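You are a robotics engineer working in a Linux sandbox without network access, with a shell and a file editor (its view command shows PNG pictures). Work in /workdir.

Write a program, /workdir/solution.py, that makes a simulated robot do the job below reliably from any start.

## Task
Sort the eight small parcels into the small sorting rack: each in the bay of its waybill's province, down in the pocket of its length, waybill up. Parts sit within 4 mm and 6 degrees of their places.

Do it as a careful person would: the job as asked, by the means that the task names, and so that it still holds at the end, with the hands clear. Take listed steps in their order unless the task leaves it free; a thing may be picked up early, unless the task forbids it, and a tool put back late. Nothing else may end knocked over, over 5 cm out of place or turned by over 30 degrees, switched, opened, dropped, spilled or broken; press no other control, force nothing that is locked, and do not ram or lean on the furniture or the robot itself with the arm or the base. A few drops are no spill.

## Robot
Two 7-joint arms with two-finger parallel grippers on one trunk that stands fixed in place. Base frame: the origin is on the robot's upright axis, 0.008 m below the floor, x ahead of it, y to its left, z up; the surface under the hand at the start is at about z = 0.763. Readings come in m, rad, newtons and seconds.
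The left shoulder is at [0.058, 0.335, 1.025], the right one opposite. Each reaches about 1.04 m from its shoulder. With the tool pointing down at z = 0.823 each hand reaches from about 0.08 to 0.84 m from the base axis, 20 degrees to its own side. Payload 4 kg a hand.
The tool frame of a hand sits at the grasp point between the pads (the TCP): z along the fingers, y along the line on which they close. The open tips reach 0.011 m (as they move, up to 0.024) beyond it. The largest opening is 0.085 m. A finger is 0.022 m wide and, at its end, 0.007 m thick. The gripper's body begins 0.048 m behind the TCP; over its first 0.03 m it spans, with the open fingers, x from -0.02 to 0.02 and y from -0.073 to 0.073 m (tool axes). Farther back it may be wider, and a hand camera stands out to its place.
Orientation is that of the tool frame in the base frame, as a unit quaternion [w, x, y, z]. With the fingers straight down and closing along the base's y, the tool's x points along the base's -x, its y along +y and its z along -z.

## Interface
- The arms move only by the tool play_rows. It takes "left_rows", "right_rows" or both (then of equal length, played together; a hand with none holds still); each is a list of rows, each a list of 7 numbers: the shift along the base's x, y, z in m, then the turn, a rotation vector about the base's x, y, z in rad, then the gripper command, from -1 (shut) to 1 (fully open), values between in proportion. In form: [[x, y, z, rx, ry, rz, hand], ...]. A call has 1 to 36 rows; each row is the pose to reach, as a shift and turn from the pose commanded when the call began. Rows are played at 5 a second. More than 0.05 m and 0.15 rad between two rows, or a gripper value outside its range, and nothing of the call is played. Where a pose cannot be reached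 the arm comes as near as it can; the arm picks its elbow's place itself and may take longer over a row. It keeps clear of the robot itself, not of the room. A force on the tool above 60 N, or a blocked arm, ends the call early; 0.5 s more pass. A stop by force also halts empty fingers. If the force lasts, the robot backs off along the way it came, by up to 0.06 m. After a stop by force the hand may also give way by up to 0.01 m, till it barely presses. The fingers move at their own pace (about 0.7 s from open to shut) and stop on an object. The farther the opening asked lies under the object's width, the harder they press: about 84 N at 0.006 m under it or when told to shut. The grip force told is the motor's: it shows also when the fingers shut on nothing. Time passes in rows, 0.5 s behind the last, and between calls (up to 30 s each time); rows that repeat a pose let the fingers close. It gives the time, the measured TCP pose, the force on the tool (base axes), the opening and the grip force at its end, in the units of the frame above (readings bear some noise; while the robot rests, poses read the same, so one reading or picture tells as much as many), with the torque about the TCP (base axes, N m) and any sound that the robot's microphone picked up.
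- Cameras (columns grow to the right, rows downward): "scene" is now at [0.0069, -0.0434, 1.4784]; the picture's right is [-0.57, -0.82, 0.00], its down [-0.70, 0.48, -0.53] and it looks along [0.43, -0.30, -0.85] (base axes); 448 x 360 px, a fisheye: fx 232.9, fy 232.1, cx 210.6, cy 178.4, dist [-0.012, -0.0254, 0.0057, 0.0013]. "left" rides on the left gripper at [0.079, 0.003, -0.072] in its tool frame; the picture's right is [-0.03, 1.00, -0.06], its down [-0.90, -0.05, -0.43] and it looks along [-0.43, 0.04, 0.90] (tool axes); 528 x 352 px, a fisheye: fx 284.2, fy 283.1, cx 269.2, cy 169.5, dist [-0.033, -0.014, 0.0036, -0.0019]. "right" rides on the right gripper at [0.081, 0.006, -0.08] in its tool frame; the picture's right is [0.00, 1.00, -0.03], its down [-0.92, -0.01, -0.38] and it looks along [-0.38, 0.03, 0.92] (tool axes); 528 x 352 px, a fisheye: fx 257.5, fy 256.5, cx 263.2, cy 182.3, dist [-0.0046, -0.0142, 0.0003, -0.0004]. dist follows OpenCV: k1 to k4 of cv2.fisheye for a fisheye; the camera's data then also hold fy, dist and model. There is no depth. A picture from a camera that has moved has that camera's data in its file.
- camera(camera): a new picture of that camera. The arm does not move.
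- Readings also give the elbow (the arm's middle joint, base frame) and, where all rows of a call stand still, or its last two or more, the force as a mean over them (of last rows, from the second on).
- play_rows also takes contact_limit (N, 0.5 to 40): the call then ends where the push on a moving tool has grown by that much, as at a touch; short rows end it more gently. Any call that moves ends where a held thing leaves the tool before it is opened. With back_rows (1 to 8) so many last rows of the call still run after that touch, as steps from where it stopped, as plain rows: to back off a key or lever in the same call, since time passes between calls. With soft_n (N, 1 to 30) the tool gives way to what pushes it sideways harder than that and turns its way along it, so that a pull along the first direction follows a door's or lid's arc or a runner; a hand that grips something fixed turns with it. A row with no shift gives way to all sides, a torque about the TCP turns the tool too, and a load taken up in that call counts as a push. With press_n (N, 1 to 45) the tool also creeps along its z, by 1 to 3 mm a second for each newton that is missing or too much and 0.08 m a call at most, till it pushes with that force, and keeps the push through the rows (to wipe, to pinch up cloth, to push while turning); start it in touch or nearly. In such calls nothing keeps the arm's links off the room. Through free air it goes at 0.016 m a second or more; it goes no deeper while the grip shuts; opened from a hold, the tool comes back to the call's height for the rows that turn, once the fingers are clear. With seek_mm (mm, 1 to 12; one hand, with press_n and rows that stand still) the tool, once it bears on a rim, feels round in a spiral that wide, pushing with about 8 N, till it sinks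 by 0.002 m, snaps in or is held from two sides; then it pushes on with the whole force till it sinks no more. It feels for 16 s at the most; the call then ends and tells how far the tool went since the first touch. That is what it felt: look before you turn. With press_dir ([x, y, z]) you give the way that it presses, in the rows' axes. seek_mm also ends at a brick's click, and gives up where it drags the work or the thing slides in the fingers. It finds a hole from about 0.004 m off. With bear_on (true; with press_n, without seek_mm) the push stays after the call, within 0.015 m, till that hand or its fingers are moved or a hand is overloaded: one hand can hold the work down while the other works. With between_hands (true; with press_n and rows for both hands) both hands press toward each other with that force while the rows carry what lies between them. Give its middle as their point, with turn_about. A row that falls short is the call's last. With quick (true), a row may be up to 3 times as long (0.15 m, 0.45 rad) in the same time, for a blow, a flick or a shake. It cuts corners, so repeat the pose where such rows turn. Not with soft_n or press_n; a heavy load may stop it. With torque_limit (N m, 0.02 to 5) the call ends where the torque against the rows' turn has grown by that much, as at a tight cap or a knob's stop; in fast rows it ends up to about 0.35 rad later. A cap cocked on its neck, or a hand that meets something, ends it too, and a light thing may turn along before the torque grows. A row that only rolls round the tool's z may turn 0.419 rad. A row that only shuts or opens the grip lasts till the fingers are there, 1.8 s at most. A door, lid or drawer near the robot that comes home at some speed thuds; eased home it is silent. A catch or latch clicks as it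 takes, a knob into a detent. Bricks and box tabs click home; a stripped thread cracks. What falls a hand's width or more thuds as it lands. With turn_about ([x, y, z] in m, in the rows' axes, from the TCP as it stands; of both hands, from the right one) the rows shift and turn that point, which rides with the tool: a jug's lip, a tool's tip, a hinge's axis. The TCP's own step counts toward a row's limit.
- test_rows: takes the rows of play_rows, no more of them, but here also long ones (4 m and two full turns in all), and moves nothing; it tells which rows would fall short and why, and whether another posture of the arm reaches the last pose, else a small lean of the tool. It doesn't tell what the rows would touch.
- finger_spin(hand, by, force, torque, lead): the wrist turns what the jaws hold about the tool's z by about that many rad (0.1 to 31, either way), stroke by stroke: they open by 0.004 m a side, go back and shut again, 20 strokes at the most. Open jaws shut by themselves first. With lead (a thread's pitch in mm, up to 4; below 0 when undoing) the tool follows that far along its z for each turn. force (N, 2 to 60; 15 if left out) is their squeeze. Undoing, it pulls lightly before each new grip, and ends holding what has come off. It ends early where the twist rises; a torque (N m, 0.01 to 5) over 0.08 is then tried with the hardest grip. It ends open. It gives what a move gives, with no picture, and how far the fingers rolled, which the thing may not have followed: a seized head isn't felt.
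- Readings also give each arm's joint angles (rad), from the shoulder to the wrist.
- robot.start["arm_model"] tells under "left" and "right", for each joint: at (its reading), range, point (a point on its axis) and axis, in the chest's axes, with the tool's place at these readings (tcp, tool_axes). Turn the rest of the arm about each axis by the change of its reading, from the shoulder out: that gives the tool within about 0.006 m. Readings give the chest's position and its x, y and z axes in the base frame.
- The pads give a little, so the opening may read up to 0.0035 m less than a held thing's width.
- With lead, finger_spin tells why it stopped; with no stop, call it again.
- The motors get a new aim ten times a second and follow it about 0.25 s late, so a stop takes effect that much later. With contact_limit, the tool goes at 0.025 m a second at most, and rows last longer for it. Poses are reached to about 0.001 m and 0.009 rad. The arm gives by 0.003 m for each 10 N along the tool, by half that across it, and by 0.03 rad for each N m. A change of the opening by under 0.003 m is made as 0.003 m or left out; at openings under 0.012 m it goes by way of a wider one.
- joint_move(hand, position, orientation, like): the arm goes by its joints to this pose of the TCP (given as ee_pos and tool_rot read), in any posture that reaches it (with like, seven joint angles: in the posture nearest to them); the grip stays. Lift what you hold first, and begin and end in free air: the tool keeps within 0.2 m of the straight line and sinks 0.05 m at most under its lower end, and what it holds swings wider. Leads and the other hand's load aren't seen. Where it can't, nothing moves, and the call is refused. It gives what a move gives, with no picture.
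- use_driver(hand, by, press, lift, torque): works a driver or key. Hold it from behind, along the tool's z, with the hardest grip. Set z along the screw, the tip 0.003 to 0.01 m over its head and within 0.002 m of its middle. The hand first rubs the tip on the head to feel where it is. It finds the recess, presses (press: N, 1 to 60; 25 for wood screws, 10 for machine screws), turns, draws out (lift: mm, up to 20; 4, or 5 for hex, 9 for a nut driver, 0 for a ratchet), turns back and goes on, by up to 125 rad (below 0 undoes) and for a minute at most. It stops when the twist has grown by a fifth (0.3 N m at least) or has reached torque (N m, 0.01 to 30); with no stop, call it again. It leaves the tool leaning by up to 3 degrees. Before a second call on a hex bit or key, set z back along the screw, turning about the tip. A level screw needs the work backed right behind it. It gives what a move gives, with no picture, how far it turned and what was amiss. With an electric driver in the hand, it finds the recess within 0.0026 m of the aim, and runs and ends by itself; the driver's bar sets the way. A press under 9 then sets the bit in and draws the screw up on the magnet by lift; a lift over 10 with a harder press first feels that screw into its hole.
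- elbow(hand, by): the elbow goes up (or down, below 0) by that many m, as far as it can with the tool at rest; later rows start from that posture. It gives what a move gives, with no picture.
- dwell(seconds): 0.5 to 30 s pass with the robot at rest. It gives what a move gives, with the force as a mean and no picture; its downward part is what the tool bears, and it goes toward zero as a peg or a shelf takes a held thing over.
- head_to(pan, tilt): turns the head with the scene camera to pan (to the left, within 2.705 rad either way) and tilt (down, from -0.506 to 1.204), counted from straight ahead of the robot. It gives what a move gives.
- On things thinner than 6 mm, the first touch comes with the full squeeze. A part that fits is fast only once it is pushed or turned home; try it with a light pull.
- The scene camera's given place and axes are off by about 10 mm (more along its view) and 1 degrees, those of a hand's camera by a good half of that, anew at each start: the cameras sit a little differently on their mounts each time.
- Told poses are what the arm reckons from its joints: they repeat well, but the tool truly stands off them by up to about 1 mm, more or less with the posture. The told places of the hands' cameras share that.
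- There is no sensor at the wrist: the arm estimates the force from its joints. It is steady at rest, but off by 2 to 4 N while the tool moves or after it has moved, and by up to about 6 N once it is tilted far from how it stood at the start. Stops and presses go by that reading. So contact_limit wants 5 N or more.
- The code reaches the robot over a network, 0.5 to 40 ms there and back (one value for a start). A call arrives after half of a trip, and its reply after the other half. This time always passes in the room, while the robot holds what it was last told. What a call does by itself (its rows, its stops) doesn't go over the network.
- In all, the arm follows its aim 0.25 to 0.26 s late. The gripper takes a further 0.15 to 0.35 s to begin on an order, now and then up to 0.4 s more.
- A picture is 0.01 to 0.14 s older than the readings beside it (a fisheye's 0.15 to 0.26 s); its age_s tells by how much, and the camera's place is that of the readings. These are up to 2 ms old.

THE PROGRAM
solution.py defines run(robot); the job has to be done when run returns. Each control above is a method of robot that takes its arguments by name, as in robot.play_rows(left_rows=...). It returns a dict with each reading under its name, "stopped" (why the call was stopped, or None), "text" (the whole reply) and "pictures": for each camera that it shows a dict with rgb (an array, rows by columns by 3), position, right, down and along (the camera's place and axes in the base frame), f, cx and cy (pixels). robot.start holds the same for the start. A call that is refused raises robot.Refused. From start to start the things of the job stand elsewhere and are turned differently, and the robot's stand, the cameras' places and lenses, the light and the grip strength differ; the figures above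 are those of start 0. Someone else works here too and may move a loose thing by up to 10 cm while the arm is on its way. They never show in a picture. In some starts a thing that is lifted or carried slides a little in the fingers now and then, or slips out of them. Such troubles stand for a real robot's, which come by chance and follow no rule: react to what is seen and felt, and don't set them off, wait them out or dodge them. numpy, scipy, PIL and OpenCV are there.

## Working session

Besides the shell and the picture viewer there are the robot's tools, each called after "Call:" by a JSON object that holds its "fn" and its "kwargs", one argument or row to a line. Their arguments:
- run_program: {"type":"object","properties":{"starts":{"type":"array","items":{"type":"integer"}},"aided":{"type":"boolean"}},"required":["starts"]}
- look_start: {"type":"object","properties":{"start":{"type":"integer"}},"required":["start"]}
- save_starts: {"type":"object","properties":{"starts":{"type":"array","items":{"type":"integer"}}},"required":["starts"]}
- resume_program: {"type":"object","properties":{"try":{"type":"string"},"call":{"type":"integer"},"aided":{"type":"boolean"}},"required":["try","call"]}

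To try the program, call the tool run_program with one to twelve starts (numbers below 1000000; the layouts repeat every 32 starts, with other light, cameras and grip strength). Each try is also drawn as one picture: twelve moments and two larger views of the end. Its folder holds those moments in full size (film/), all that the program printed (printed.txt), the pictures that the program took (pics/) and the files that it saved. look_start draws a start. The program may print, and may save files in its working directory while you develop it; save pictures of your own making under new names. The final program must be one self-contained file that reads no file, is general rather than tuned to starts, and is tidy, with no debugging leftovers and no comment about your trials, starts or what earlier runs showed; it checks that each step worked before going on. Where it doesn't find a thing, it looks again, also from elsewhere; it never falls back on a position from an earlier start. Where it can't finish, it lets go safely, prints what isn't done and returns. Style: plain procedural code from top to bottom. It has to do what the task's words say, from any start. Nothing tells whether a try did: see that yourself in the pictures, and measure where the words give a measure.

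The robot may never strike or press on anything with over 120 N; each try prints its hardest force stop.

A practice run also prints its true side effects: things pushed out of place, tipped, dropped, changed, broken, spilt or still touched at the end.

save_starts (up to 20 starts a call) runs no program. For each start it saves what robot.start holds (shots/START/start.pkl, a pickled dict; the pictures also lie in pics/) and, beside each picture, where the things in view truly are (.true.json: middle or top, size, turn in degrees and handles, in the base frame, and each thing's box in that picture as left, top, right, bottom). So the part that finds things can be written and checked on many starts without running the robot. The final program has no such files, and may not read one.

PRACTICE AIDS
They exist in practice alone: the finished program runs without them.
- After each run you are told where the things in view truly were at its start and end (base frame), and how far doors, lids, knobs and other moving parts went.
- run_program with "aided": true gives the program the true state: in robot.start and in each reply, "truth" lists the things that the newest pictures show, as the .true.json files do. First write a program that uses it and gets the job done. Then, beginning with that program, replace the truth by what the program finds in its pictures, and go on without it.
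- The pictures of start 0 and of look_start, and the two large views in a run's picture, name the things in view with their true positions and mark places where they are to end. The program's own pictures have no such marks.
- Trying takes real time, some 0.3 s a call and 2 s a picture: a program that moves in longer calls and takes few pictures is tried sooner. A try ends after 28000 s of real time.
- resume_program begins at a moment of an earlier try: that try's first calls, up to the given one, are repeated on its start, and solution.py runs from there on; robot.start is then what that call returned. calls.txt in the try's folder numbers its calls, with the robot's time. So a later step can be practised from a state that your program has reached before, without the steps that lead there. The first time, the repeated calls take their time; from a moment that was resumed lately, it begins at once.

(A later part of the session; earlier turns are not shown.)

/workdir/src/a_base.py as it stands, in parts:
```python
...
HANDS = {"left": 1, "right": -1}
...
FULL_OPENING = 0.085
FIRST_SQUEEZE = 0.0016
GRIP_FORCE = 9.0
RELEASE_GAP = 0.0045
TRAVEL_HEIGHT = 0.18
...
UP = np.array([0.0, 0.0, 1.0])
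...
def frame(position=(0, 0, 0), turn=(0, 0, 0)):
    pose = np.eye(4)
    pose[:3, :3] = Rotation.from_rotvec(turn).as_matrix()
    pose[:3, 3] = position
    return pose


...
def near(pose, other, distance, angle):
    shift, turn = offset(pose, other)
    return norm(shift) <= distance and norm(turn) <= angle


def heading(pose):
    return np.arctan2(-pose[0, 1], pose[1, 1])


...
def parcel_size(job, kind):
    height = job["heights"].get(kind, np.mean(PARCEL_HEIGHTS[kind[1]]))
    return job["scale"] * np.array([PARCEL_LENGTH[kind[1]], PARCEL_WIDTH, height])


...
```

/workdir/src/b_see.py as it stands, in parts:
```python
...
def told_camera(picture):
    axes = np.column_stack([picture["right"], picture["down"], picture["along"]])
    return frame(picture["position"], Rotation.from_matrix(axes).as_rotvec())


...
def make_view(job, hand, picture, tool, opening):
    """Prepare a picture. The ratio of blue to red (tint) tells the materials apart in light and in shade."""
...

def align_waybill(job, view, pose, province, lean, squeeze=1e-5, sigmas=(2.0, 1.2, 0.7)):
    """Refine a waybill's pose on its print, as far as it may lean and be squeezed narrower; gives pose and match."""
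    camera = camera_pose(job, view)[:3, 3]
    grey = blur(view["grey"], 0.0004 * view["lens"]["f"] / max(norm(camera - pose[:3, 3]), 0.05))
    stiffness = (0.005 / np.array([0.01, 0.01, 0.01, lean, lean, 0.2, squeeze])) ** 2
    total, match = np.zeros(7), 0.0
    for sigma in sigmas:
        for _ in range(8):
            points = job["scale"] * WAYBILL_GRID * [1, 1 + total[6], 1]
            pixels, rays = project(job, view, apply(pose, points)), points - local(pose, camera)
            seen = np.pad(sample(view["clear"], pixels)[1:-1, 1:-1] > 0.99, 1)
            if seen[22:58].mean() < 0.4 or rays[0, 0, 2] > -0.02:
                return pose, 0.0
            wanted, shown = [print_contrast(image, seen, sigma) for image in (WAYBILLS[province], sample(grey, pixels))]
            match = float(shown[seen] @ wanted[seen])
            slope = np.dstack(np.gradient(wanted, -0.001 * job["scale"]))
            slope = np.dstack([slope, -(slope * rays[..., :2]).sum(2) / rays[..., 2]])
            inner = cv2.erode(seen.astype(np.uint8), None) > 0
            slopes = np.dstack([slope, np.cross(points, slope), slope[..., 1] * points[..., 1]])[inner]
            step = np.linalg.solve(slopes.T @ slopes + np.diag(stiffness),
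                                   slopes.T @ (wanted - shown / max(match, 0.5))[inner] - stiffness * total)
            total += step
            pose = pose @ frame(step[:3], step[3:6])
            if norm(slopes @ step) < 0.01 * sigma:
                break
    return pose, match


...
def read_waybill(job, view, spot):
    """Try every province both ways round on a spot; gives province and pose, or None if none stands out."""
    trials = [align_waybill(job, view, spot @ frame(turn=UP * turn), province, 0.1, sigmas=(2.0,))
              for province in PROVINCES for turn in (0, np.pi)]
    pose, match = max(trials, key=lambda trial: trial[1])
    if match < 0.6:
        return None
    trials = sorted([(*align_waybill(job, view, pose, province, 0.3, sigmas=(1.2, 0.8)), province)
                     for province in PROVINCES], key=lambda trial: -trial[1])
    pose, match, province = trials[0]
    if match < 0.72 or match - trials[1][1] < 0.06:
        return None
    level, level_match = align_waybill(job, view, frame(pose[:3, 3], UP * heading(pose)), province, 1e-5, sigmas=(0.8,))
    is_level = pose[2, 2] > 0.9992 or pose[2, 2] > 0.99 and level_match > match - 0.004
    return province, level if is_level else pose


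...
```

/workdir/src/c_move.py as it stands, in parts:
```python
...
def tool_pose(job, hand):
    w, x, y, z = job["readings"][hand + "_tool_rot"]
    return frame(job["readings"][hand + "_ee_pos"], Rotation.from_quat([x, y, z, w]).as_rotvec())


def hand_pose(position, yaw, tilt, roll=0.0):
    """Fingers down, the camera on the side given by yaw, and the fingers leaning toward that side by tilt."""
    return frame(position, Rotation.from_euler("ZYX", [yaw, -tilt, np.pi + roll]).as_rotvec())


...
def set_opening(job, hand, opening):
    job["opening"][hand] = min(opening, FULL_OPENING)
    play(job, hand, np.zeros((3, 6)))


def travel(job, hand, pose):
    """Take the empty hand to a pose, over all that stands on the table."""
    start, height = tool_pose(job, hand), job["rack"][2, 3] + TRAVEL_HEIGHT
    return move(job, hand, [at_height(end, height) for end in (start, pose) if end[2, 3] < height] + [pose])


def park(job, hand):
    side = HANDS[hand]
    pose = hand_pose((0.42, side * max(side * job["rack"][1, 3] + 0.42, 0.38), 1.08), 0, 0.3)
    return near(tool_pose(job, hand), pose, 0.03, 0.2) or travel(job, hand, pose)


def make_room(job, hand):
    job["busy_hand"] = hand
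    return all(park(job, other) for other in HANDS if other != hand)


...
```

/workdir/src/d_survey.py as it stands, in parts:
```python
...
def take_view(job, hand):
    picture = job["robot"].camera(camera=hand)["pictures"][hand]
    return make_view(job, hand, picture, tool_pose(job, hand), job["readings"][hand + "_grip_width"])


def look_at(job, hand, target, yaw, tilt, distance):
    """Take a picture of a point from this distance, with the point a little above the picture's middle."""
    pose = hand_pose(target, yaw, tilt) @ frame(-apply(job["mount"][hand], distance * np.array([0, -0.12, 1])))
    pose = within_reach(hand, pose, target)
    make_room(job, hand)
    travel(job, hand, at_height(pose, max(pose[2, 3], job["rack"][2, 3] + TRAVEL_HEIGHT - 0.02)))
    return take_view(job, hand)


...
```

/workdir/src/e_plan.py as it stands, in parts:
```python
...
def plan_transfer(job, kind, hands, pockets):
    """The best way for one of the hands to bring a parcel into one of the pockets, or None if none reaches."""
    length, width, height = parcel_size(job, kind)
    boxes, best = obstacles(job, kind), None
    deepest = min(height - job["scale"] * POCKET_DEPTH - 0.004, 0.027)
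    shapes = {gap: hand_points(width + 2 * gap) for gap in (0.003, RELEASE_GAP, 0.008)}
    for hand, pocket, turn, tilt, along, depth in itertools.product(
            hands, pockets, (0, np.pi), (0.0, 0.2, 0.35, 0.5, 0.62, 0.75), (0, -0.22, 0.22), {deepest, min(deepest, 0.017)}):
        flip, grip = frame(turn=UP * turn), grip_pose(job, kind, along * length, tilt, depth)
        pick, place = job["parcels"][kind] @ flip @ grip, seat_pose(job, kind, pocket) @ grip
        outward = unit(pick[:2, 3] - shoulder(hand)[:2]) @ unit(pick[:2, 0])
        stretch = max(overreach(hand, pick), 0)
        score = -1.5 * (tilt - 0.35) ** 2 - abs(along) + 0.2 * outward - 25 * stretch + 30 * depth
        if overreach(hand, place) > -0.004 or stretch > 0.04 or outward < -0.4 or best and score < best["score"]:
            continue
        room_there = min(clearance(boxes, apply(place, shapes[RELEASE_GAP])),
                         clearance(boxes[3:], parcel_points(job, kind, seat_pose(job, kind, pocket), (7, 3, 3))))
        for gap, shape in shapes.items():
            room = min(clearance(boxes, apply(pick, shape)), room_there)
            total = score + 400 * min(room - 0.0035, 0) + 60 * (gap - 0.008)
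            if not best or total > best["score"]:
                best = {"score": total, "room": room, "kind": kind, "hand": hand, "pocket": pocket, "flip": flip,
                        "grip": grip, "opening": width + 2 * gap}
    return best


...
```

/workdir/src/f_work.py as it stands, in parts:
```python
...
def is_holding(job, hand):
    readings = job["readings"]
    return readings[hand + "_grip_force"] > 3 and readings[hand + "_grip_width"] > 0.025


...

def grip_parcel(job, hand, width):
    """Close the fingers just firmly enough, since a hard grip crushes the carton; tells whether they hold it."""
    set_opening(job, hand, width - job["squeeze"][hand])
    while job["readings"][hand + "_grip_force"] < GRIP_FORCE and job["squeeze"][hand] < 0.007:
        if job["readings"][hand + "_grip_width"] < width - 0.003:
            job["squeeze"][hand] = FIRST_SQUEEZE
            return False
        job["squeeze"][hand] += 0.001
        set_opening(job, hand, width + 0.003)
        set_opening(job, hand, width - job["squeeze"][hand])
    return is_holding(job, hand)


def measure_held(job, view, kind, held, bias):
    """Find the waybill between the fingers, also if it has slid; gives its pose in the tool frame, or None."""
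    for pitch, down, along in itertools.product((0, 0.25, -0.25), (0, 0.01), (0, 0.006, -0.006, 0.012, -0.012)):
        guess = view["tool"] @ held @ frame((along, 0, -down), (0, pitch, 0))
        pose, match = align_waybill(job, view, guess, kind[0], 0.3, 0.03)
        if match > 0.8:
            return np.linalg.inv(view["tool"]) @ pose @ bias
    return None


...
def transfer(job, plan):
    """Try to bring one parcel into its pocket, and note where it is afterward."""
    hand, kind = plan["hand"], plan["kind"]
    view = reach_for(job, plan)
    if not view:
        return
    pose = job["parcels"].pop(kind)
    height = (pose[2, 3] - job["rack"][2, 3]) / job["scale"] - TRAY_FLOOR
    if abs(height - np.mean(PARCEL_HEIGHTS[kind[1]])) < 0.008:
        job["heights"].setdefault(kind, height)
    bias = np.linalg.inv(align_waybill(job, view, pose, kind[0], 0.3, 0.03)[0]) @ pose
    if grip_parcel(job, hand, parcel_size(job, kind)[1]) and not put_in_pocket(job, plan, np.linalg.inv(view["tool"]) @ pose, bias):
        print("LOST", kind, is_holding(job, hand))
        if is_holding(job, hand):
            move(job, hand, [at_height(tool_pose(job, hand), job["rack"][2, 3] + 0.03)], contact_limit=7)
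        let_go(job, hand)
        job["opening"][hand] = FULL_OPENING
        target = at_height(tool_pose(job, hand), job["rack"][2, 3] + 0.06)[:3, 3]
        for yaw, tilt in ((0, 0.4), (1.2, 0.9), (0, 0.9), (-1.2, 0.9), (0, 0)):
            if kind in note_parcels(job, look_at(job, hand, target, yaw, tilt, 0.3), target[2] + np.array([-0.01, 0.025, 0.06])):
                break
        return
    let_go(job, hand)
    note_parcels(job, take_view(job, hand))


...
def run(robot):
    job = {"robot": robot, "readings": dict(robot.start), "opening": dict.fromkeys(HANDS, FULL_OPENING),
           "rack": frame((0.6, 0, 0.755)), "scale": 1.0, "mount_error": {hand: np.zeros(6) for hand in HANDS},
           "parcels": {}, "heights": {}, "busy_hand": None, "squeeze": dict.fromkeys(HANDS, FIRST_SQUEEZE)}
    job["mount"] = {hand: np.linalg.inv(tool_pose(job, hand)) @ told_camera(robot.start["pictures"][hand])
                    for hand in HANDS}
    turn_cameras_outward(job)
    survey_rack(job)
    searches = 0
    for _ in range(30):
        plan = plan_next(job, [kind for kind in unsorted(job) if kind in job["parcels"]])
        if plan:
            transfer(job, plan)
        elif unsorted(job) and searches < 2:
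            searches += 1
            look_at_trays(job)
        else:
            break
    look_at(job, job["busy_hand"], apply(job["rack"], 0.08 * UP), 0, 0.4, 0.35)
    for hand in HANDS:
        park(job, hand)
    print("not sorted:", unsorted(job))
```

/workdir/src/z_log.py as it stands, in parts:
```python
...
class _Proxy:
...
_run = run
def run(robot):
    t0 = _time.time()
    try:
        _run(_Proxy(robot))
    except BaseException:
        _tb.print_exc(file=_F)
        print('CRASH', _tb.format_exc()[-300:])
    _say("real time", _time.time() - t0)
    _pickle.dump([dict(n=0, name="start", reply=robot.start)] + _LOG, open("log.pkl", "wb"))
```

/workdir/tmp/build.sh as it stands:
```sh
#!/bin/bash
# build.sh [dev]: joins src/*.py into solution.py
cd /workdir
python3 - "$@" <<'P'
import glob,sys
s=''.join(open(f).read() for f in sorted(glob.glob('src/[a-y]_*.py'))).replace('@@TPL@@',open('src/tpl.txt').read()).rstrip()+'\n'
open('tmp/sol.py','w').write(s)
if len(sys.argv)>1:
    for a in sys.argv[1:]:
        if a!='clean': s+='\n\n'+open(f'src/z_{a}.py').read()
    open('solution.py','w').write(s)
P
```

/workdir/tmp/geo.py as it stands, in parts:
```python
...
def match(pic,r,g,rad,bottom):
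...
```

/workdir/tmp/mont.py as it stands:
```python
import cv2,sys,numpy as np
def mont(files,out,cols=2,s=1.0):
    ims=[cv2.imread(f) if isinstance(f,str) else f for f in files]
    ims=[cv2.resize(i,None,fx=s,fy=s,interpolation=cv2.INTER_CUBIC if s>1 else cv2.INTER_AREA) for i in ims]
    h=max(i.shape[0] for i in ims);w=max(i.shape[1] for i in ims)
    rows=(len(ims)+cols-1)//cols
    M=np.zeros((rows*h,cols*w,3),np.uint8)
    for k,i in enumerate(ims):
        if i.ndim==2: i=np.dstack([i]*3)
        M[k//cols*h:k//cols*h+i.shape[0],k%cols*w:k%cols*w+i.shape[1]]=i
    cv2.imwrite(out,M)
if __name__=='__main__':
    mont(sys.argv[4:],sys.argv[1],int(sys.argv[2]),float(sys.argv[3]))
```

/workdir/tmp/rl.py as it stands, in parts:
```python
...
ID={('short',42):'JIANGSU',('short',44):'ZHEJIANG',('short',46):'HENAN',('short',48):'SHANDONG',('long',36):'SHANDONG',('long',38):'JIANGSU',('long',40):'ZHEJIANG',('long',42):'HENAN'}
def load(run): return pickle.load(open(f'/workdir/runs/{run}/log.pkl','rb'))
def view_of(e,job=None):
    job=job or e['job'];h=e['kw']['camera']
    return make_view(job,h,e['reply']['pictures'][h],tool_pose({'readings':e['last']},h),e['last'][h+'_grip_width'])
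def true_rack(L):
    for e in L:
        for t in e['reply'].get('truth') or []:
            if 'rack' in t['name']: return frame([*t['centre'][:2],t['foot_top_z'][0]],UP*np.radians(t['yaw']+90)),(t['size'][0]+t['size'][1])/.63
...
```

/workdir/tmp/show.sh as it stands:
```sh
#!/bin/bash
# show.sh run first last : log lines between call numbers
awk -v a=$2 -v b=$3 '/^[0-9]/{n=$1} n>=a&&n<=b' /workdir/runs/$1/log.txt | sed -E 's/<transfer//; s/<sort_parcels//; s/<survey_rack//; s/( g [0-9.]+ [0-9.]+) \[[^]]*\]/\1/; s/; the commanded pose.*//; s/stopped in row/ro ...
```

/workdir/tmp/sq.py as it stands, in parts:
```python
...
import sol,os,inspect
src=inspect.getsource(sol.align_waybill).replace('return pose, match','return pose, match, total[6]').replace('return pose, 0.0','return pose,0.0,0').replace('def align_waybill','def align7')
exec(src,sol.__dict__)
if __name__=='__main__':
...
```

```bash
cd /workdir; python3 - <<'P'
import pickle,numpy as np
log=pickle.load(open('runs/020_start2/g.pkl','rb'))
out=[]
for mode,s,W,r in sorted(log,key=lambda l:l[1]):
    x,y=r[-2:]
    ev=x[4] or y[4] or abs(x[2]-y[2])>2 or abs(x[1]-y[1])>0.5
    if 1.55<s<3.1: out.append(f'{s:.2f}:{W-y[1]:.1f}/{y[2]:.0f}'+('*E%d*'%mode if ev else ''))
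print(*out)
P
grep -h "set_opening" runs/00[78]_start1/log.txt runs/01[01]*/log.txt | grep -o " g [0-9.]* [0-9.]*" | tr -d '\n'; echo; cat runs/00[78]_start1/printed.txt runs/01[01]*/printed.txt | tr '\n' ';' | cut -c1-1500
```

```text
1.56:1.0/2 1.56:1.0/5 1.56:1.0/5 1.58:1.0/4 1.59:1.0/4 1.59:1.0/4 1.60:1.0/6 1.61:1.0/2 1.62:1.0/3 1.62:1.0/5 1.63:1.0/4 1.64:1.0/3 1.66:1.0/5 1.69:1.0/5 1.69:1.0/4 1.70:1.0/4 1.71:1.0/6 1.74:1.0/4 1.74:1.0/5 1.77:0.0/2*E2* 1.85:1.0/6 1.85:1.0/4 1.91:1.0/6 1.91:1.0/7 1.95:1.0/5 1.96:-3.6/2*E2* 1.97:1.0/5 1.98:1.0/7 1.99:1.0/8*E1* 2.01:1.0/5 2.03:1.0/5 2.04:1.0/7*E0* 2.04:1.0/7*E1* 2.04:1.0/7 2.05:1.0/8 2.05:1.0/7*E0* 2.07:1.0/10*E0* 2.08:1.0/8 2.08:1.0/6 2.10:1.0/6 2.11:-1.5/1*E1* 2.11:1.0/6 2.13:1.0/6 2.13:1.0/6 2.14:1.0/5 2.15:1.0/7 2.18:1.0/7 2.18:1.4/9 2.18:1.0/9 2.20:1.0/6 2.23:1.0/9 2.24:1.4/9 2.25:1.0/8 2.25:1.0/4*E0* 2.27:-6.2/1*E1* 2.28:1.0/6 2.28:1.0/8 2.29:1.4/10 2.32:1.4/9 2.32:1.0/6 2.33:1.0/6 2.36:1.0/7 2.37:1.0/8 2.38:1.4/0*E1* 2.39:1.0/9*E2* 2.39:1.4/10*E2* 2.40:1.4/9 2.40:1.4/10 2.41:1.4/10 2.43:1.4/9 2.46:1.4/9*E2* 2.46:1.4/9*E2* 2.48:1.0/8 2.48:1.4/10 2.49:1.0/7 2.50:1.4/9 2.51:1.4/9 2.52:1.4/9 2.55:1.4/10 2.56:1.4/9 2.56:1.4/10*E2* 2.56:1.4/10 2.58:1.4/10 2.58:1.4/9 2.58:1.4/11 2.60:1.0/8 2.60:1.4/11 2.60:1.4/11 2.62:1.0/8 2.63:1.4/8 2.63:1.4/10 2.64:1.4/8 2.65:1.0/8 2.67:1.4/10 2.68:1.0/8 2.68:1.4/10 2.69:1.4/11 2.70:1.4/10 2.70:1.0/8 2.74:1.4/12 2.76:1.4/11 2.76:1.4/9 2.78:1.4/9 2.78:1.4/12 2.78:1.4/9*E2* 2.79:1.4/10 2.80:1.0/8 2.81:1.4/10 2.83:1.4/12 2.83:1.4/10 2.83:1.4/10 2.83:1.4/10 2.86:1.4/10 2.87:1.4/10 2.88:1.4/8 2.89:1.4/11 2.90:1.4/10 2.92:1.4/9 2.94:1.4/12 2.96:1.4/9 2.96:1.4/9 2.97:1.4/13 2.98:1.4/11 2.99:1.4/10 2.99:1.4/11 3.00:1.4/9 3.02:1.4/9 3.03:1.4/14 3.04:1.4/14 3.04:1.4/15 3.05:1.4/13 3.05:1.4/11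 3.06:1.4/10 3.08:1.4/14 3.09:1.4/11
 g 0.0805 0.1 g 0.07 0.1 g 0.06 0.0 g 0.05 0.0 g 0.0452 0.0 g 0.052 0.1 g 0.0612 0.0 g 0.0495 2.6 g 0.0612 0.1 g 0.0493 3.3 g 0.0612 0.0 g 0.0493 8.3 g 0.062 0.0 g 0.0493 12.3 g 0.0615 0.1
8 0.9453984448905269;0.08 0.0805 0.1;0.07 0.07 0.1;0.06 0.06 0.0;0.05 0.05 0.0;0.045 0.0452 0.0;0.052 0.052 0.1;0.0612 0.0612 0.0;0.0492 0.001 0.0495 2.6;0.0492 0.002 0.0493 3.3;0.0492 0.003 0.0493 8.3;0.0492 0.004 0.0493 12.3;4 (0.0493, 11.9) (0.0607, 0.1) 3.1;4.5 (0.0493, 13.2) (0.0615, 0.0) 5.8;5 (0.0493, 12.3) (0.0615, 0.1) 9.9;5.5 (0.0493, 15.8) (0.0615, 0.1) 12.9;6 (0.0493, 19.7) (0.0612, 0.1) 16.6;8 (0.0493, 20.1) (0.0612, 0.2) 20.5;1.5: 1.1 F-2.8 | 2.5: 1.2 F-4.0 | 3.5: 1.3 F-4.9 | 4.5: 1.4 F-6.4 ([0.592, -0.2, 0.798], 0)| 0.0: 0.9 F-0.4 | -1.5: -0.3 F1.4 | -2.5: -1.4 F1.2 | -3.5: -2.8 F1.4 | -4.5: -3.4 F4.3 | -5.5: -3.4 F4.4 ([0.588, -0.2, 0.799], 1)| 0.0: 0.6 F-0.4 | ;1.5: 1.5 F-1.3 | 2.5: 1.5 F-1.2 | 3.5: 2.1 F-2.9 | 4.5: 2.3 F-4.8 ([0.592, -0.198, 0.799], 1)| 0.0: 0.1 F-1.1 | -1.5: -1.7 F-1.7 | -2.5: -2.8 F-1.5 | -3.5: -3.2 F0.7 | -4.5: -3.2 F0.9 | -5.5: -3.3 F2.6 ([0.592, -0.203, 0.799], 1)| 0.0: 0.0 F-2.8 | ;0.0725 0.0733 0.1 [0.5779, -0.5588, 0.8161] [2.6, -2.6, 0.4] ['stopped', 'text', 'time_s', 'truth', 'pictures'];0.054 0.0559 10.5 [0.5777, -0.5588, 0.8162] [2.6, -1.6, 0.9] ['stopped', 'text', 'time_s', 'truth', 'pictures'];0.0505 0.0553 45.8 [0.5778, -0.5585, 0.8164] [3.4, -2.0, 1.6] ['stopped', 'text', 'time_s', 'truth', 'pictures'];0.0 0.0512 69.3 [0.5778, -0.5582, 0.8172] [0.7, -3.5, 4.1] ['stopped', 'text', 'time_s', 'heard', 'truth', 'pictures'];0.0725 0.0724 0.0 [0.5778, -0.5592, 0.8157] [0.4, -3.1, 1.6] ['stopped', 'text', 'time_s', 'truth', 'picturegrep: runs/01[01]*/log.txt: No such file or directory
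```

```bash
cd /workdir && tmp/show.sh 012_start8 132 165
```

```text
132 259.7 r move<travel<park<make_room<reach_for [419.6 -507.2 1079.9] [0.1 17.2 -0.1] F [-0.3, 1.8, 0.6] g 0.0657 0.1 
133 263.2 l move<travel<reach_for [490.8 175.4 868.5] [-44.9 20. 0.1] F [-1.1, -0.5, 2.2] g 0.0726 0.0 
134 PIC left reach_for 318 33
 note_parcels [HENl, ZHEl, JIAs, HENs]
135 266.8 l move<reach_for [491. 174.2 835.7] [-45.4 20.1 0. ] F [-0.2, 0.0, 2.9] g 0.0726 0.1 
136 PIC left reach_for 323 34
 note_parcels [HENl, HENs, JIAs]
137 270.4 l move<reach_for [490.7 175. 798.6] [-45.4 20.1 0. ] F [0.0, 0.3, 2.1] g 0.0726 0.1 
138 PIC left reach_for 327 35
 note_parcels [HENl, JIAs]
139 273.7 l set_opening<grip_parcel [490.8 175.1 799.1] [-45.4 20.1 0.2] F [-0.2, 0.4, 2.5] g 0.0559 5.7 STOP row 3: the held thing left the tool
140 274.8 l set_opening<grip_parcel [490.8 175.1 799.1] [-45.4 20.1 0.2] F [0.0, 0.4, 1.9] g 0.0597 0.1 
141 276.4 l set_opening<grip_parcel [490.9 175. 799.2] [-45.4 20.1 0.2] F [0.0, 0.4, 2.2] g 0.0559 9.1 
142 279.4 l move<put_in_pocket [568.3 78.8 919.2] [-23.6 20. 0.1] F [-0.5, 3.0, 0.0] g 0.0536 0.1 STOP row 13: the held thing left the tool
143 280.7 l set_opening<let_go [568.2 78.8 919.2] [-23.6 20. 0.1] F [-0.5, 2.8, -0.2] g 0.0627 0.0 
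144 282.4 l move<let_go [568.5 79. 969.1] [-23.6 20.1 0.1] F [-1.2, 0.2, -1.8] g 0.0627 0.0 
145 284.5 l move<travel<look_at [483.3 91.3 1009.2] [0.1 23. -0.1] F [0.1, -0.1, 0.3] g 0.0851 0.1 
146 PIC left look_at 343 36
 note_parcels [HENl, ZHEl, SHAs, HENs, ZHEs, SHAl, JIAl]
147 291.8 l move<travel<look_at [491.8 -71.5 944.3] [68.2 51.1 -0.6] F [-0.4, 0.1, 0.7] g 0.0851 0.1 
148 PIC left look_at 353 39
 note_parcels [HENl, ZHEl, HENs, ZHEs, JIAl]
149 298.1 l move<travel<look_at [400.4 91.3 943.3] [0.2 51.4 -0.1] F [-0.8, 1.4, 1.5] g 0.0851 0.1 
150 PIC left look_at 361 41
 note_parcels [HENl, ZHEl, SHAs, ZHEs, SHAl, JIAl, HENs]
151 306.1 l move<travel<look_at [421.3 117.1 944.7] [-12.1 51.2 0.1] F [-2.0, 0.2, 0.8] g 0.0851 0.0 
152 PIC left look_at 370 44
 note_parcels [HENl, ZHEl, SHAs, ZHEs, SHAl, JIAl, HENs]
153 312.0 l move<travel<look_at [567.7 91.2 1025.6] [0.1 -0.1 0.2] F [-1.2, -0.3, 1.6] g 0.0851 0.0 
154 PIC left look_at 378 46
 note_parcels [HENl, ZHEl, SHAs, ZHEs, SHAl, JIAl, HENs]
 plan_next {score: 1.3356, room: 0.006, kind: (ZHEJIANG, long), hand: left, pocket: (ZHEJIANG, long), flip: 1, grip: ([0. , 0. , 0.35]), opening: 0.0722}
155 318.4 l move<travel<reach_for [478. 273.1 873.2] [-8.9 20.2 -0.3] F [0.2, 0.9, 1.0] g 0.0726 0.1 
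156 PIC left reach_for 386 50
 note_parcels [HENl, ZHEl]
157 321.9 l move<reach_for [478.3 273. 840.5] [-9.2 20.1 0.2] F [-0.5, 0.1, 0.7] g 0.0726 0.1 
158 PIC left reach_for 391 51
 note_parcels [ZHEl]
159 325.2 l move<reach_for [478.2 272.8 802.6] [-9.7 20.1 0.2] F [-1.8, 0.0, 1.8] g 0.0726 0.0 
160 PIC left reach_for 395 52
 note_parcels [ZHEl]
161 327.7 l set_opening<grip_parcel [478.3 272.8 802.8] [-9.5 20.3 -0.3] F [-1.2, -0.3, 1.6] g 0.0559 13.9 
162 333.4 l move<put_in_pocket [666.7 -90.2 904.5] [1.8 19.9 0.6] F [-1.6, 1.6, -3.3] g 0.0559 14.6 
163 334.7 l move<put_in_pocket [685.4 -125.4 907.4] [3. 20.2 0. ] F [-1.3, 1.0, -1.7] g 0.0559 13.9 
164 PIC left put_in_pocket 409 53
 measure_held [0.4 0.4 1.5 -0.4 20.4 0.1]
 fit_rack (0.92, 45, ([-0.9, 0.7, -0. , 0. ]))
165 336.5 l move<put_in_pocket [683.8 -124.7 883.8] [3. 20.2 0. ] F [-0.8, 0.1, -0.7] g 0.0559 13.8 
```

View /workdir/runs/012_start8/film.png

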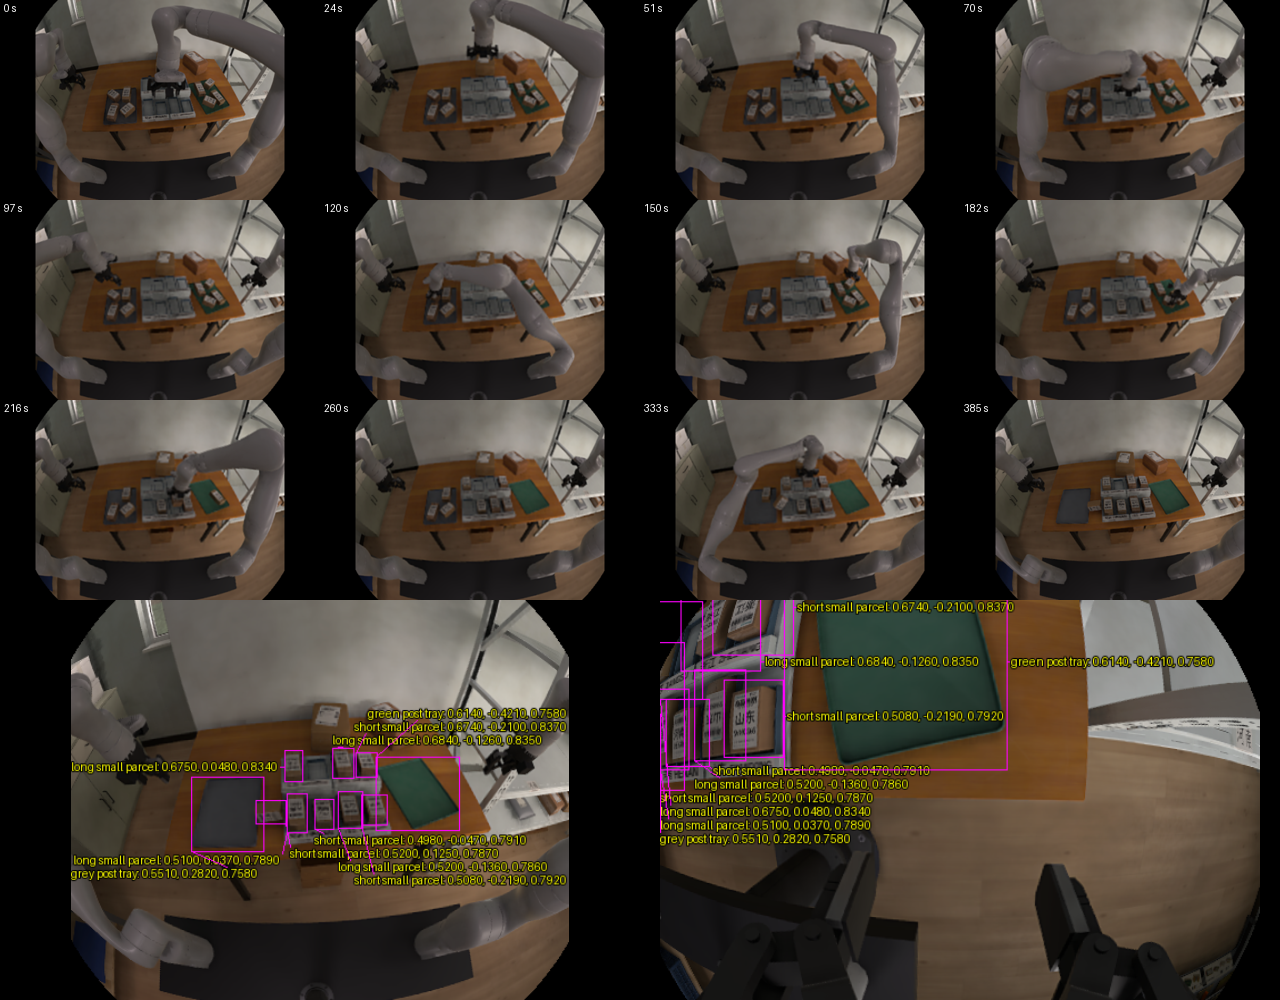

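```bash
cd /workdir/tmp && python3 rl.py 012_start8 1.0 146 148 154 187; python3 - <<'P'
from rl import *
L=load('012_start8')
last=None
for e in L:
    for t in e['reply'].get('truth') or []:
        if 'grey' in t['name']:
            c=np.round(t['centre'],3).tolist()
            if c!=last: print(e['n'],c); last=c
print([t for t in L[154]['reply']['truth'] if 'short' in t['name'] and 0.05<t['centre'][1]<0.2])
P
tmp=1; cd ..; tmp/show.sh 012_start8 184 195 | cut -c1-120
```

```text
0 [0.548, 0.233, 0.758]
179 [0.548, 0.253, 0.758]
181 [0.55, 0.27, 0.758]
183 [0.55, 0.276, 0.758]
185 [0.551, 0.282, 0.758]
[{'name': 'short small parcel', 'centre': [0.531, 0.087, 0.807], 'size': [0.056, 0.092, 0.045], 'yaw': 93.0, 'tilt': 72, 'foot_top_z': [0.751, 0.862]}]
184 PIC left put_in_pocket 451 56
 measure_held [-0.7 -0. 2.8 179.3 21.7 0.2]
 fit_rack (0.82, 54, ([0. , 0.4, -0. , -0. ]))
185 365.0 l set_opening<let_go [509.5 37.3 815.7] [2.7 20.8 -0. ] F [-0.1, 0.1, 1.6] g 0.065 0.1 
186 366.7 l move<let_go [509.4 37.9 865.6] [2.7 20.8 -0. ] F [-1.5, 0.6, -1.7] g 0.065 0.1 
187 PIC left transfer 456 56
 note_parcels [SHAs, SHAl, HENs, ZHEl, HENl]
 plan_next None
188 370.6 l move<travel<look_at<look_at_trays [498.4 294.8 1028.5] [0.2 23. -0. ] F [-1.4, 0.3, -1.1] g 0.065 0.1 
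189 PIC left look_at<look_at_trays 459 56
 note_parcels [SHAs, SHAl, JIAl, HENs, ZHEl, HENl]
190 373.8 l move<travel<park<make_room<look_at<look_at_trays [420. 379.5 1080.2] [-0.3 17.1 0.2] F [0.3, 0.7, 1.0] g 0.0
191 375.9 r move<travel<look_at<look_at_trays [579.4 -458.3 1031.8] [-0.1 23. 0.1] F [-0.3, 0.1, -0.7] g 0.0657 0.1 
192 PIC right look_at<look_at_trays 465 57
 note_parcels [SHAs, ZHEs, SHAl, HENs, ZHEl]
 plan_next None
193 380.8 r move<travel<look_at [536.6 -92.1 1081.9] [-0.1 23. 0.1] F [0.5, -0.1, -1.3] g 0.0657 0.2 
194 PIC right look_at 469 59
195 384.8 r move<travel<park [419.9 -507.4 1080.1] [0.3 17.1 -0.2] F [1.0, 0.6, -1.1] g 0.0657 0.1 
real time 471.75988388061523
```

View /workdir/tmp/a.png

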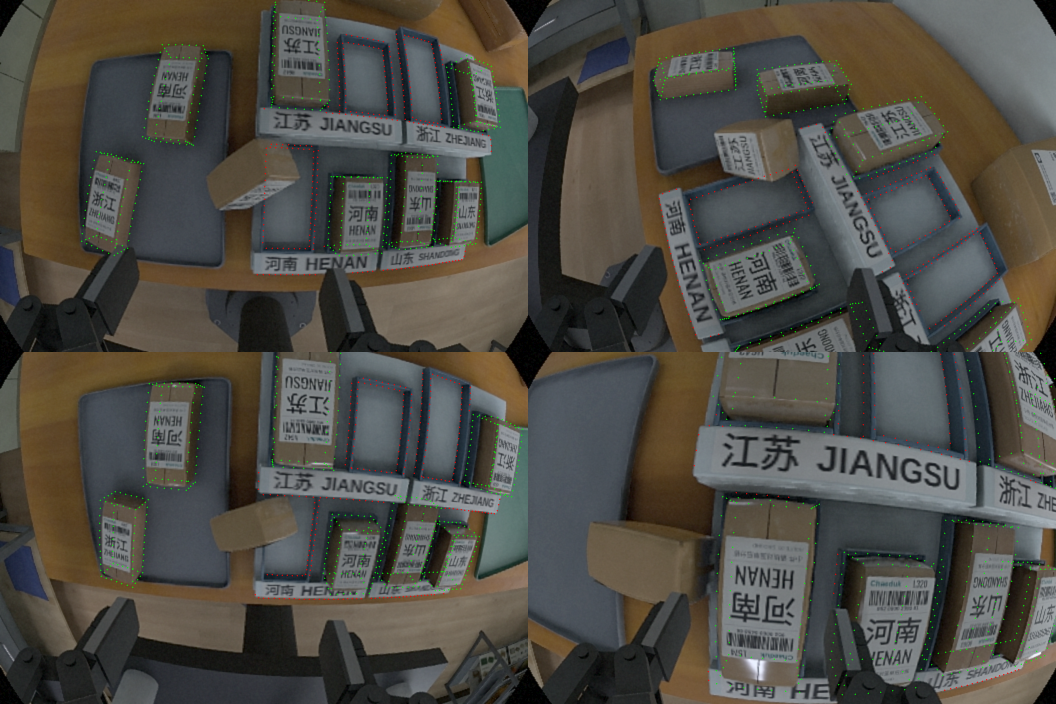

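```bash
cd /workdir/tmp && python3 - <<'P'
from rl import *
for s in (2,5,6,8,9,15):
    L=load(f'012_start{s}');job=[e['job'] for e in L if 'job' in e][-1];R,k=true_rack(L)
    sz=[t['size'] for t in L[0]['reply']['truth'] if 'small parcel' in t['name']]
    k2=sum(a[0]+a[1] for a in sz)/sum(0.052+(0.115 if a[1]>0.1 else 0.085) for a in sz)
    D={(v,q[0]):q[1] for q,v in ID.items()}
    print(s,round(job['scale'],4),round(k,4),round(k2,4),(job['rack'][:3,3]-R[:3,3])*1e3,np.array([h*1e3-D[kk] for kk,h in job['heights'].items()]))
    print('   lowerings',[sum(1 for e in L if e.get('chain','').startswith('move<put_in') and 'contact_limit' in e['kw'])], [ (e['n'],e['reply']['stopped'][11:70]) for e in L[1:] if e['reply'].get('stopped') and 'put_in' in e['chain']])
P
```

```text
2 1.0108 1.0095 1.0132 [-0.6  0.2 -0.3] [1.8 1.4 1.5 1.8]
   lowerings [0] []
5 0.9239 0.9254 0.9243 [-1.6  0.1 -1.3] [0.2 0.9 1.6 2.4 3.8 3.  3.1 2.5]
   lowerings [8] []
6 1.0426 1.0381 1.0362 [ 0.3 -0.2 -0.5] []
   lowerings [0] []
8 1.0811 1.0778 1.0789 [-0.4 -0.1  0.1] [2.1 2.  1.5 1.5 1.5 2.3 2.6 1.7]
   lowerings [7] [(61, 'row 4 (right hand): the force on the tool changed by as muc'), (78, 'row 4 (right hand): the force on the tool changed by as muc'), (142, 'row 13 (left hand): the held thing left the tool; the comma')]
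9 1.0844 1.0762 1.0757 [-1.6  0.9  1.6] [2.6 2.2 2.2 1.8 2.8 2.5 2.2 2. ]
   lowerings [8] [(77, 'row 3 (right hand): the force on the tool changed by as muc')]
15 1.0698 1.0667 1.0658 [-2.8  0.2  0.8] [2.6 1.9 2.2 2.3 2.4 2.5 1.6 1.6]
   lowerings [10] [(81, 'row 3 (right hand): the force on the tool changed by as muc'), (104, 'row 5 (left hand): the held thing left the tool; the comman'), (138, 'row 2 (left hand): the force on the tool changed by as much')]
```

```bash
cd /workdir && python3 - <<'P'
import re
def sub(f,a,b,n=1):
    s=open(f).read(); assert a in s,(f,a); open(f,'w').write(s.replace(a,b) if n==0 else s.replace(a,b,n))
sub('src/a_base.py','''FIRST_SQUEEZE = 0.0016
GRIP_FORCE = 9.0
''','''LIGHT_GRIP = 2.2
FIRM_SQUEEZE = 0.0038
FIRM_CARTON = 9000.0  # the stiffness, in N/m, from which on a carton bears a firm grip
''')
sub('src/b_see.py','''    """Refine a waybill's pose on its print, as far as it may lean and be squeezed narrower; gives pose and match."""''','''    """Refine a waybill's pose on its print, as far as it may lean and be squeezed; gives pose, match and stretch."""''')
sub('src/b_see.py','return pose, 0.0\n','return pose, 0.0, 0.0\n')
sub('src/b_see.py','    return pose, match\n','    return pose, match, total[6]\n')
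sub('src/b_see.py','    pose, match = max(trials','    pose, match, _ = max(trials')
sub('src/b_see.py','pose, match, province = trials[0]','pose, match, _, province = trials[0]')
sub('src/b_see.py','''    level, level_match = align_waybill(job, view, frame(pose[:3, 3], UP * heading(pose)), province, 1e-5, sigmas=(0.8,))''','''    level, level_match, _ = align_waybill(job, view, frame(pose[:3, 3], UP * heading(pose)), province, sigmas=(0.8,))''')
sub('src/b_see.py','province, lean, squeeze=1e-5','province, lean=1e-5, squeeze=1e-5')
s=open('src/f_work.py').read()
a=s.index('def grip_parcel');b=s.index('def measure_held')
s=s[:a]+'''def close_on(job, hand, opening):
    """Close the fingers to an opening, coming from a clearly wider one; gives how far a parcel holds them off it."""
    if job["opening"][hand] < opening + 0.003:
        set_opening(job, hand, opening + 0.005)
    set_opening(job, hand, opening)
    return job["readings"][hand + "_grip_width"] - opening if is_holding(job, hand) else 0.0


def grip_parcel(job, view, kind, pose, narrowest):
    """Grip no harder than the cartons bear, as a first light grip shows; tells whether the fingers hold the parcel."""
    hand, width = view["hand"], parcel_size(job, kind)[1]
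    if not job["firm"]:
        for opening in np.arange(width - 0.0006, narrowest - 0.003, -0.00025):
            if close_on(job, hand, opening) > 0.0006 or job["readings"][hand + "_grip_force"] >= LIGHT_GRIP:
                break
    if job["firm"] is None and is_holding(job, hand):
        (*_, before), (_, match, after) = [align_waybill(job, seen, pose, kind[0], squeeze=0.1)
                                           for seen in (view, take_view(job, hand))]
        print("give", round((before - after) * width * 1e3, 2), job["readings"][hand + "_grip_force"])
        if match > 0.8:
            job["firm"] = job["readings"][hand + "_grip_force"] > FIRM_CARTON * width * (before - after)
    if job["firm"]:
        for opening in np.arange(width - FIRM_SQUEEZE, narrowest - 0.005, -0.0031):
            if close_on(job, hand, opening) > 0.0016:
                break
    return is_holding(job, hand)


'''+s[b:]
s=s.replace('_grip_force"] > 3 and','_grip_force"] > 0.7 and').replace('pose, match = align_waybill(job, view, guess','pose, match, _ = align_waybill(job, view, guess')
s=s.replace('grip_parcel(job, hand, parcel_size(job, kind)[1])','grip_parcel(job, view, kind, pose, parcel_size(job, kind)[1])').replace('"squeeze": dict.fromkeys(HANDS, FIRST_SQUEEZE)','"firm": None')
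s=s.replace('''    make_room(job, hand)
    job["opening"][hand] = plan''','''    make_room(job, hand, job["parcels"][kind])
    job["opening"][hand] = plan''')
open('src/f_work.py','w').write(s)
sub('src/c_move.py','''def park(job, hand):
    side = HANDS[hand]
    pose = hand_pose((0.42, side * max(side * job["rack"][1, 3] + 0.42, 0.38), 1.08), 0, 0.3)
    return near(tool_pose(job, hand), pose, 0.03, 0.2) or travel(job, hand, pose)


def make_room(job, hand):
    job["busy_hand"] = hand
    return all(park(job, other) for other in HANDS if other != hand)
''','''def park(job, hand, beyond=0.0):
    """Take the hand to its own side, well beyond the rack and the given y."""
    side, tool = HANDS[hand], tool_pose(job, hand)
    outward = max(side * job["rack"][1, 3] + 0.42, min(side * beyond + 0.25, 0.62), 0.38)
    if side * tool[1, 3] < outward - 0.02 or not near(tool, hand_pose((0.42, tool[1, 3], 1.08), 0, 0.3), 0.03, 0.2):
        travel(job, hand, hand_pose((0.42, side * outward, 1.08), 0, 0.3))


def make_room(job, hand, pose):
    job["busy_hand"] = hand
    for other in set(HANDS) - {hand}:
        park(job, other, pose[1, 3])
''')
sub('src/d_survey.py','make_room(job, hand)','make_room(job, hand, pose)')
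sub('src/e_plan.py','''        score = -1.5 * (tilt - 0.35) ** 2 - abs(along) + 0.2 * outward - 25 * stretch + 30 * depth
''','''        crossing = max(-HANDS[hand] * pick[1, 3] - 0.1, 0)
        score = -1.5 * (tilt - 0.35) ** 2 - abs(along) + 0.2 * outward - 25 * stretch - 4 * crossing + 30 * depth
''')
sub('src/z_log.py','''        _run(_Proxy(robot))''','''        proxy = _Proxy(robot)
        shut = [proxy.play_rows(left_rows=[[0] * 6 + [c]] * 3, right_rows=[[0] * 6 + [c]] * 3) for c in (-1, 1)][0]
        print("shut", shut["left_grip_force"], shut["right_grip_force"])
        _run(proxy)''')
P
tmp/build.sh log; cd tmp; python3 - <<'P'
from rl import *
import json
L=load('012_start2');e=L[49];job=e['job'];v0=view_of(e);kind=('ZHEJIANG','short');p=job['parcels'][kind]
print(align_waybill(job,v0,p,kind[0],squeeze=.1)[1:])
for n in ('067','077','083','089'):
    d=json.load(open(f'../runs/013_start2/pics/{n}_right.json'));d=dict(v0['lens'],**{k:d[k] for k in d if k in v0['lens']});d['rgb']=cv2.imread(f'../runs/013_start2/pics/{n}_right.png')[...,::-1]
    T=told_camera(d)@np.linalg.inv(v0['told']);v=make_view(job,'right',d,T@v0['tool'],.052)
    print(n,align_waybill(job,v,T@p,kind[0],squeeze=.1)[1:])
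P
cat t4.py
```

```text
(0.9561708569526672, np.float64(-0.0023972795452470866))
067 (0.9562820196151733, np.float64(-0.002380420838557408))
077 (0.9501214027404785, np.float64(-0.01729327232835328))
083 (0.9505197405815125, np.float64(-0.012741031051803367))
089 (0.9506650567054749, np.float64(-0.022669912298286563))
import time
from sol import *
from lib import load
np.set_printoptions(suppress=True,linewidth=200,precision=2)
ID={('short',42):'JIANGSU',('short',44):'ZHEJIANG',('short',46):'HENAN',('short',48):'SHANDONG',('long',36):'SHANDONG',('long',38):'JIANGSU',('long',40):'ZHEJIANG',('long',42):'HENAN'}
def truth_job(s):
    d,th=load(s);rk=[t for t in th if 'rack' in t['name']][0];k=(rk['size'][0]+rk['size'][1])/.63
    job=dict(rack=frame([*rk['centre'][:2],rk['foot_top_z'][0]],UP*np.radians(rk['yaw']+90)),scale=k,parcels={},heights={},busy_hand='right',bays=dict(HENAN=0,SHANDONG=1,JIANGSU=2,ZHEJIANG=3),opening=dict(left=.05,right=.05))
    for t in th:
        if 'small parcel' in t['name']:
            key=(t['name'].split()[0],int(round(t['size'][2]/k*500))*2);kind=(ID[key],key[0])
            job['parcels'][kind]=frame([*t['centre'][:2],t['foot_top_z'][1]],UP*np.radians(t['yaw']+90));job['heights'][kind]=key[1]/1e3
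    return job
if __name__=='__main__':
  for s in range(32):
    job=truth_job(s);t0=time.time();o=''
    for n in range(12):
        p=plan_next(job,[k for k in unsorted(job) if k in job['parcels']])
        if not p: break
        st=overreach(p['hand'],job['parcels'][p['kind']]@p['flip']@p['grip'])
        g=hand_numbers(p['grip']);gap=(p['opening']-.052*job['scale'])*500
        o+=' %s%2d'%(p['hand'][0],g[4]*57.3)+('R' if p['pocket']!=p['kind'] else '')+('o' if abs(g[0])>.001 else '')+('g%.0f'%gap if gap<7 else '')+('r%.1f'%(p['room']*1e3) if p['room']<.003 else '')+('s%d'%(st*1e3) if st>0 else '')
        job['parcels'][p['kind']]=seat_pose(job,p['kind'],p['pocket']);job['busy_hand']=p['hand']
    print(s,o,len(job['parcels']),len(unsorted(job)),round(time.time()-t0,1))
```

```bash
cd /workdir && sed -i 's/FIRM_CARTON = 9000.0/FIRM_CARTON = 8000.0/' src/a_base.py && tmp/build.sh log && cd tmp && python3 t4.py | awk '{$NF="";print}' | grep -E "R|s[0-9]|r[0-9]\.|[1-9] $"
```

```text
15 r20 r20 l20 l28 l20 l20 r20g3r2.6 r20 8 0 
28 r20 r20 r20 r20 l20 l20 l11g4r2.4 l20 8 0 
```

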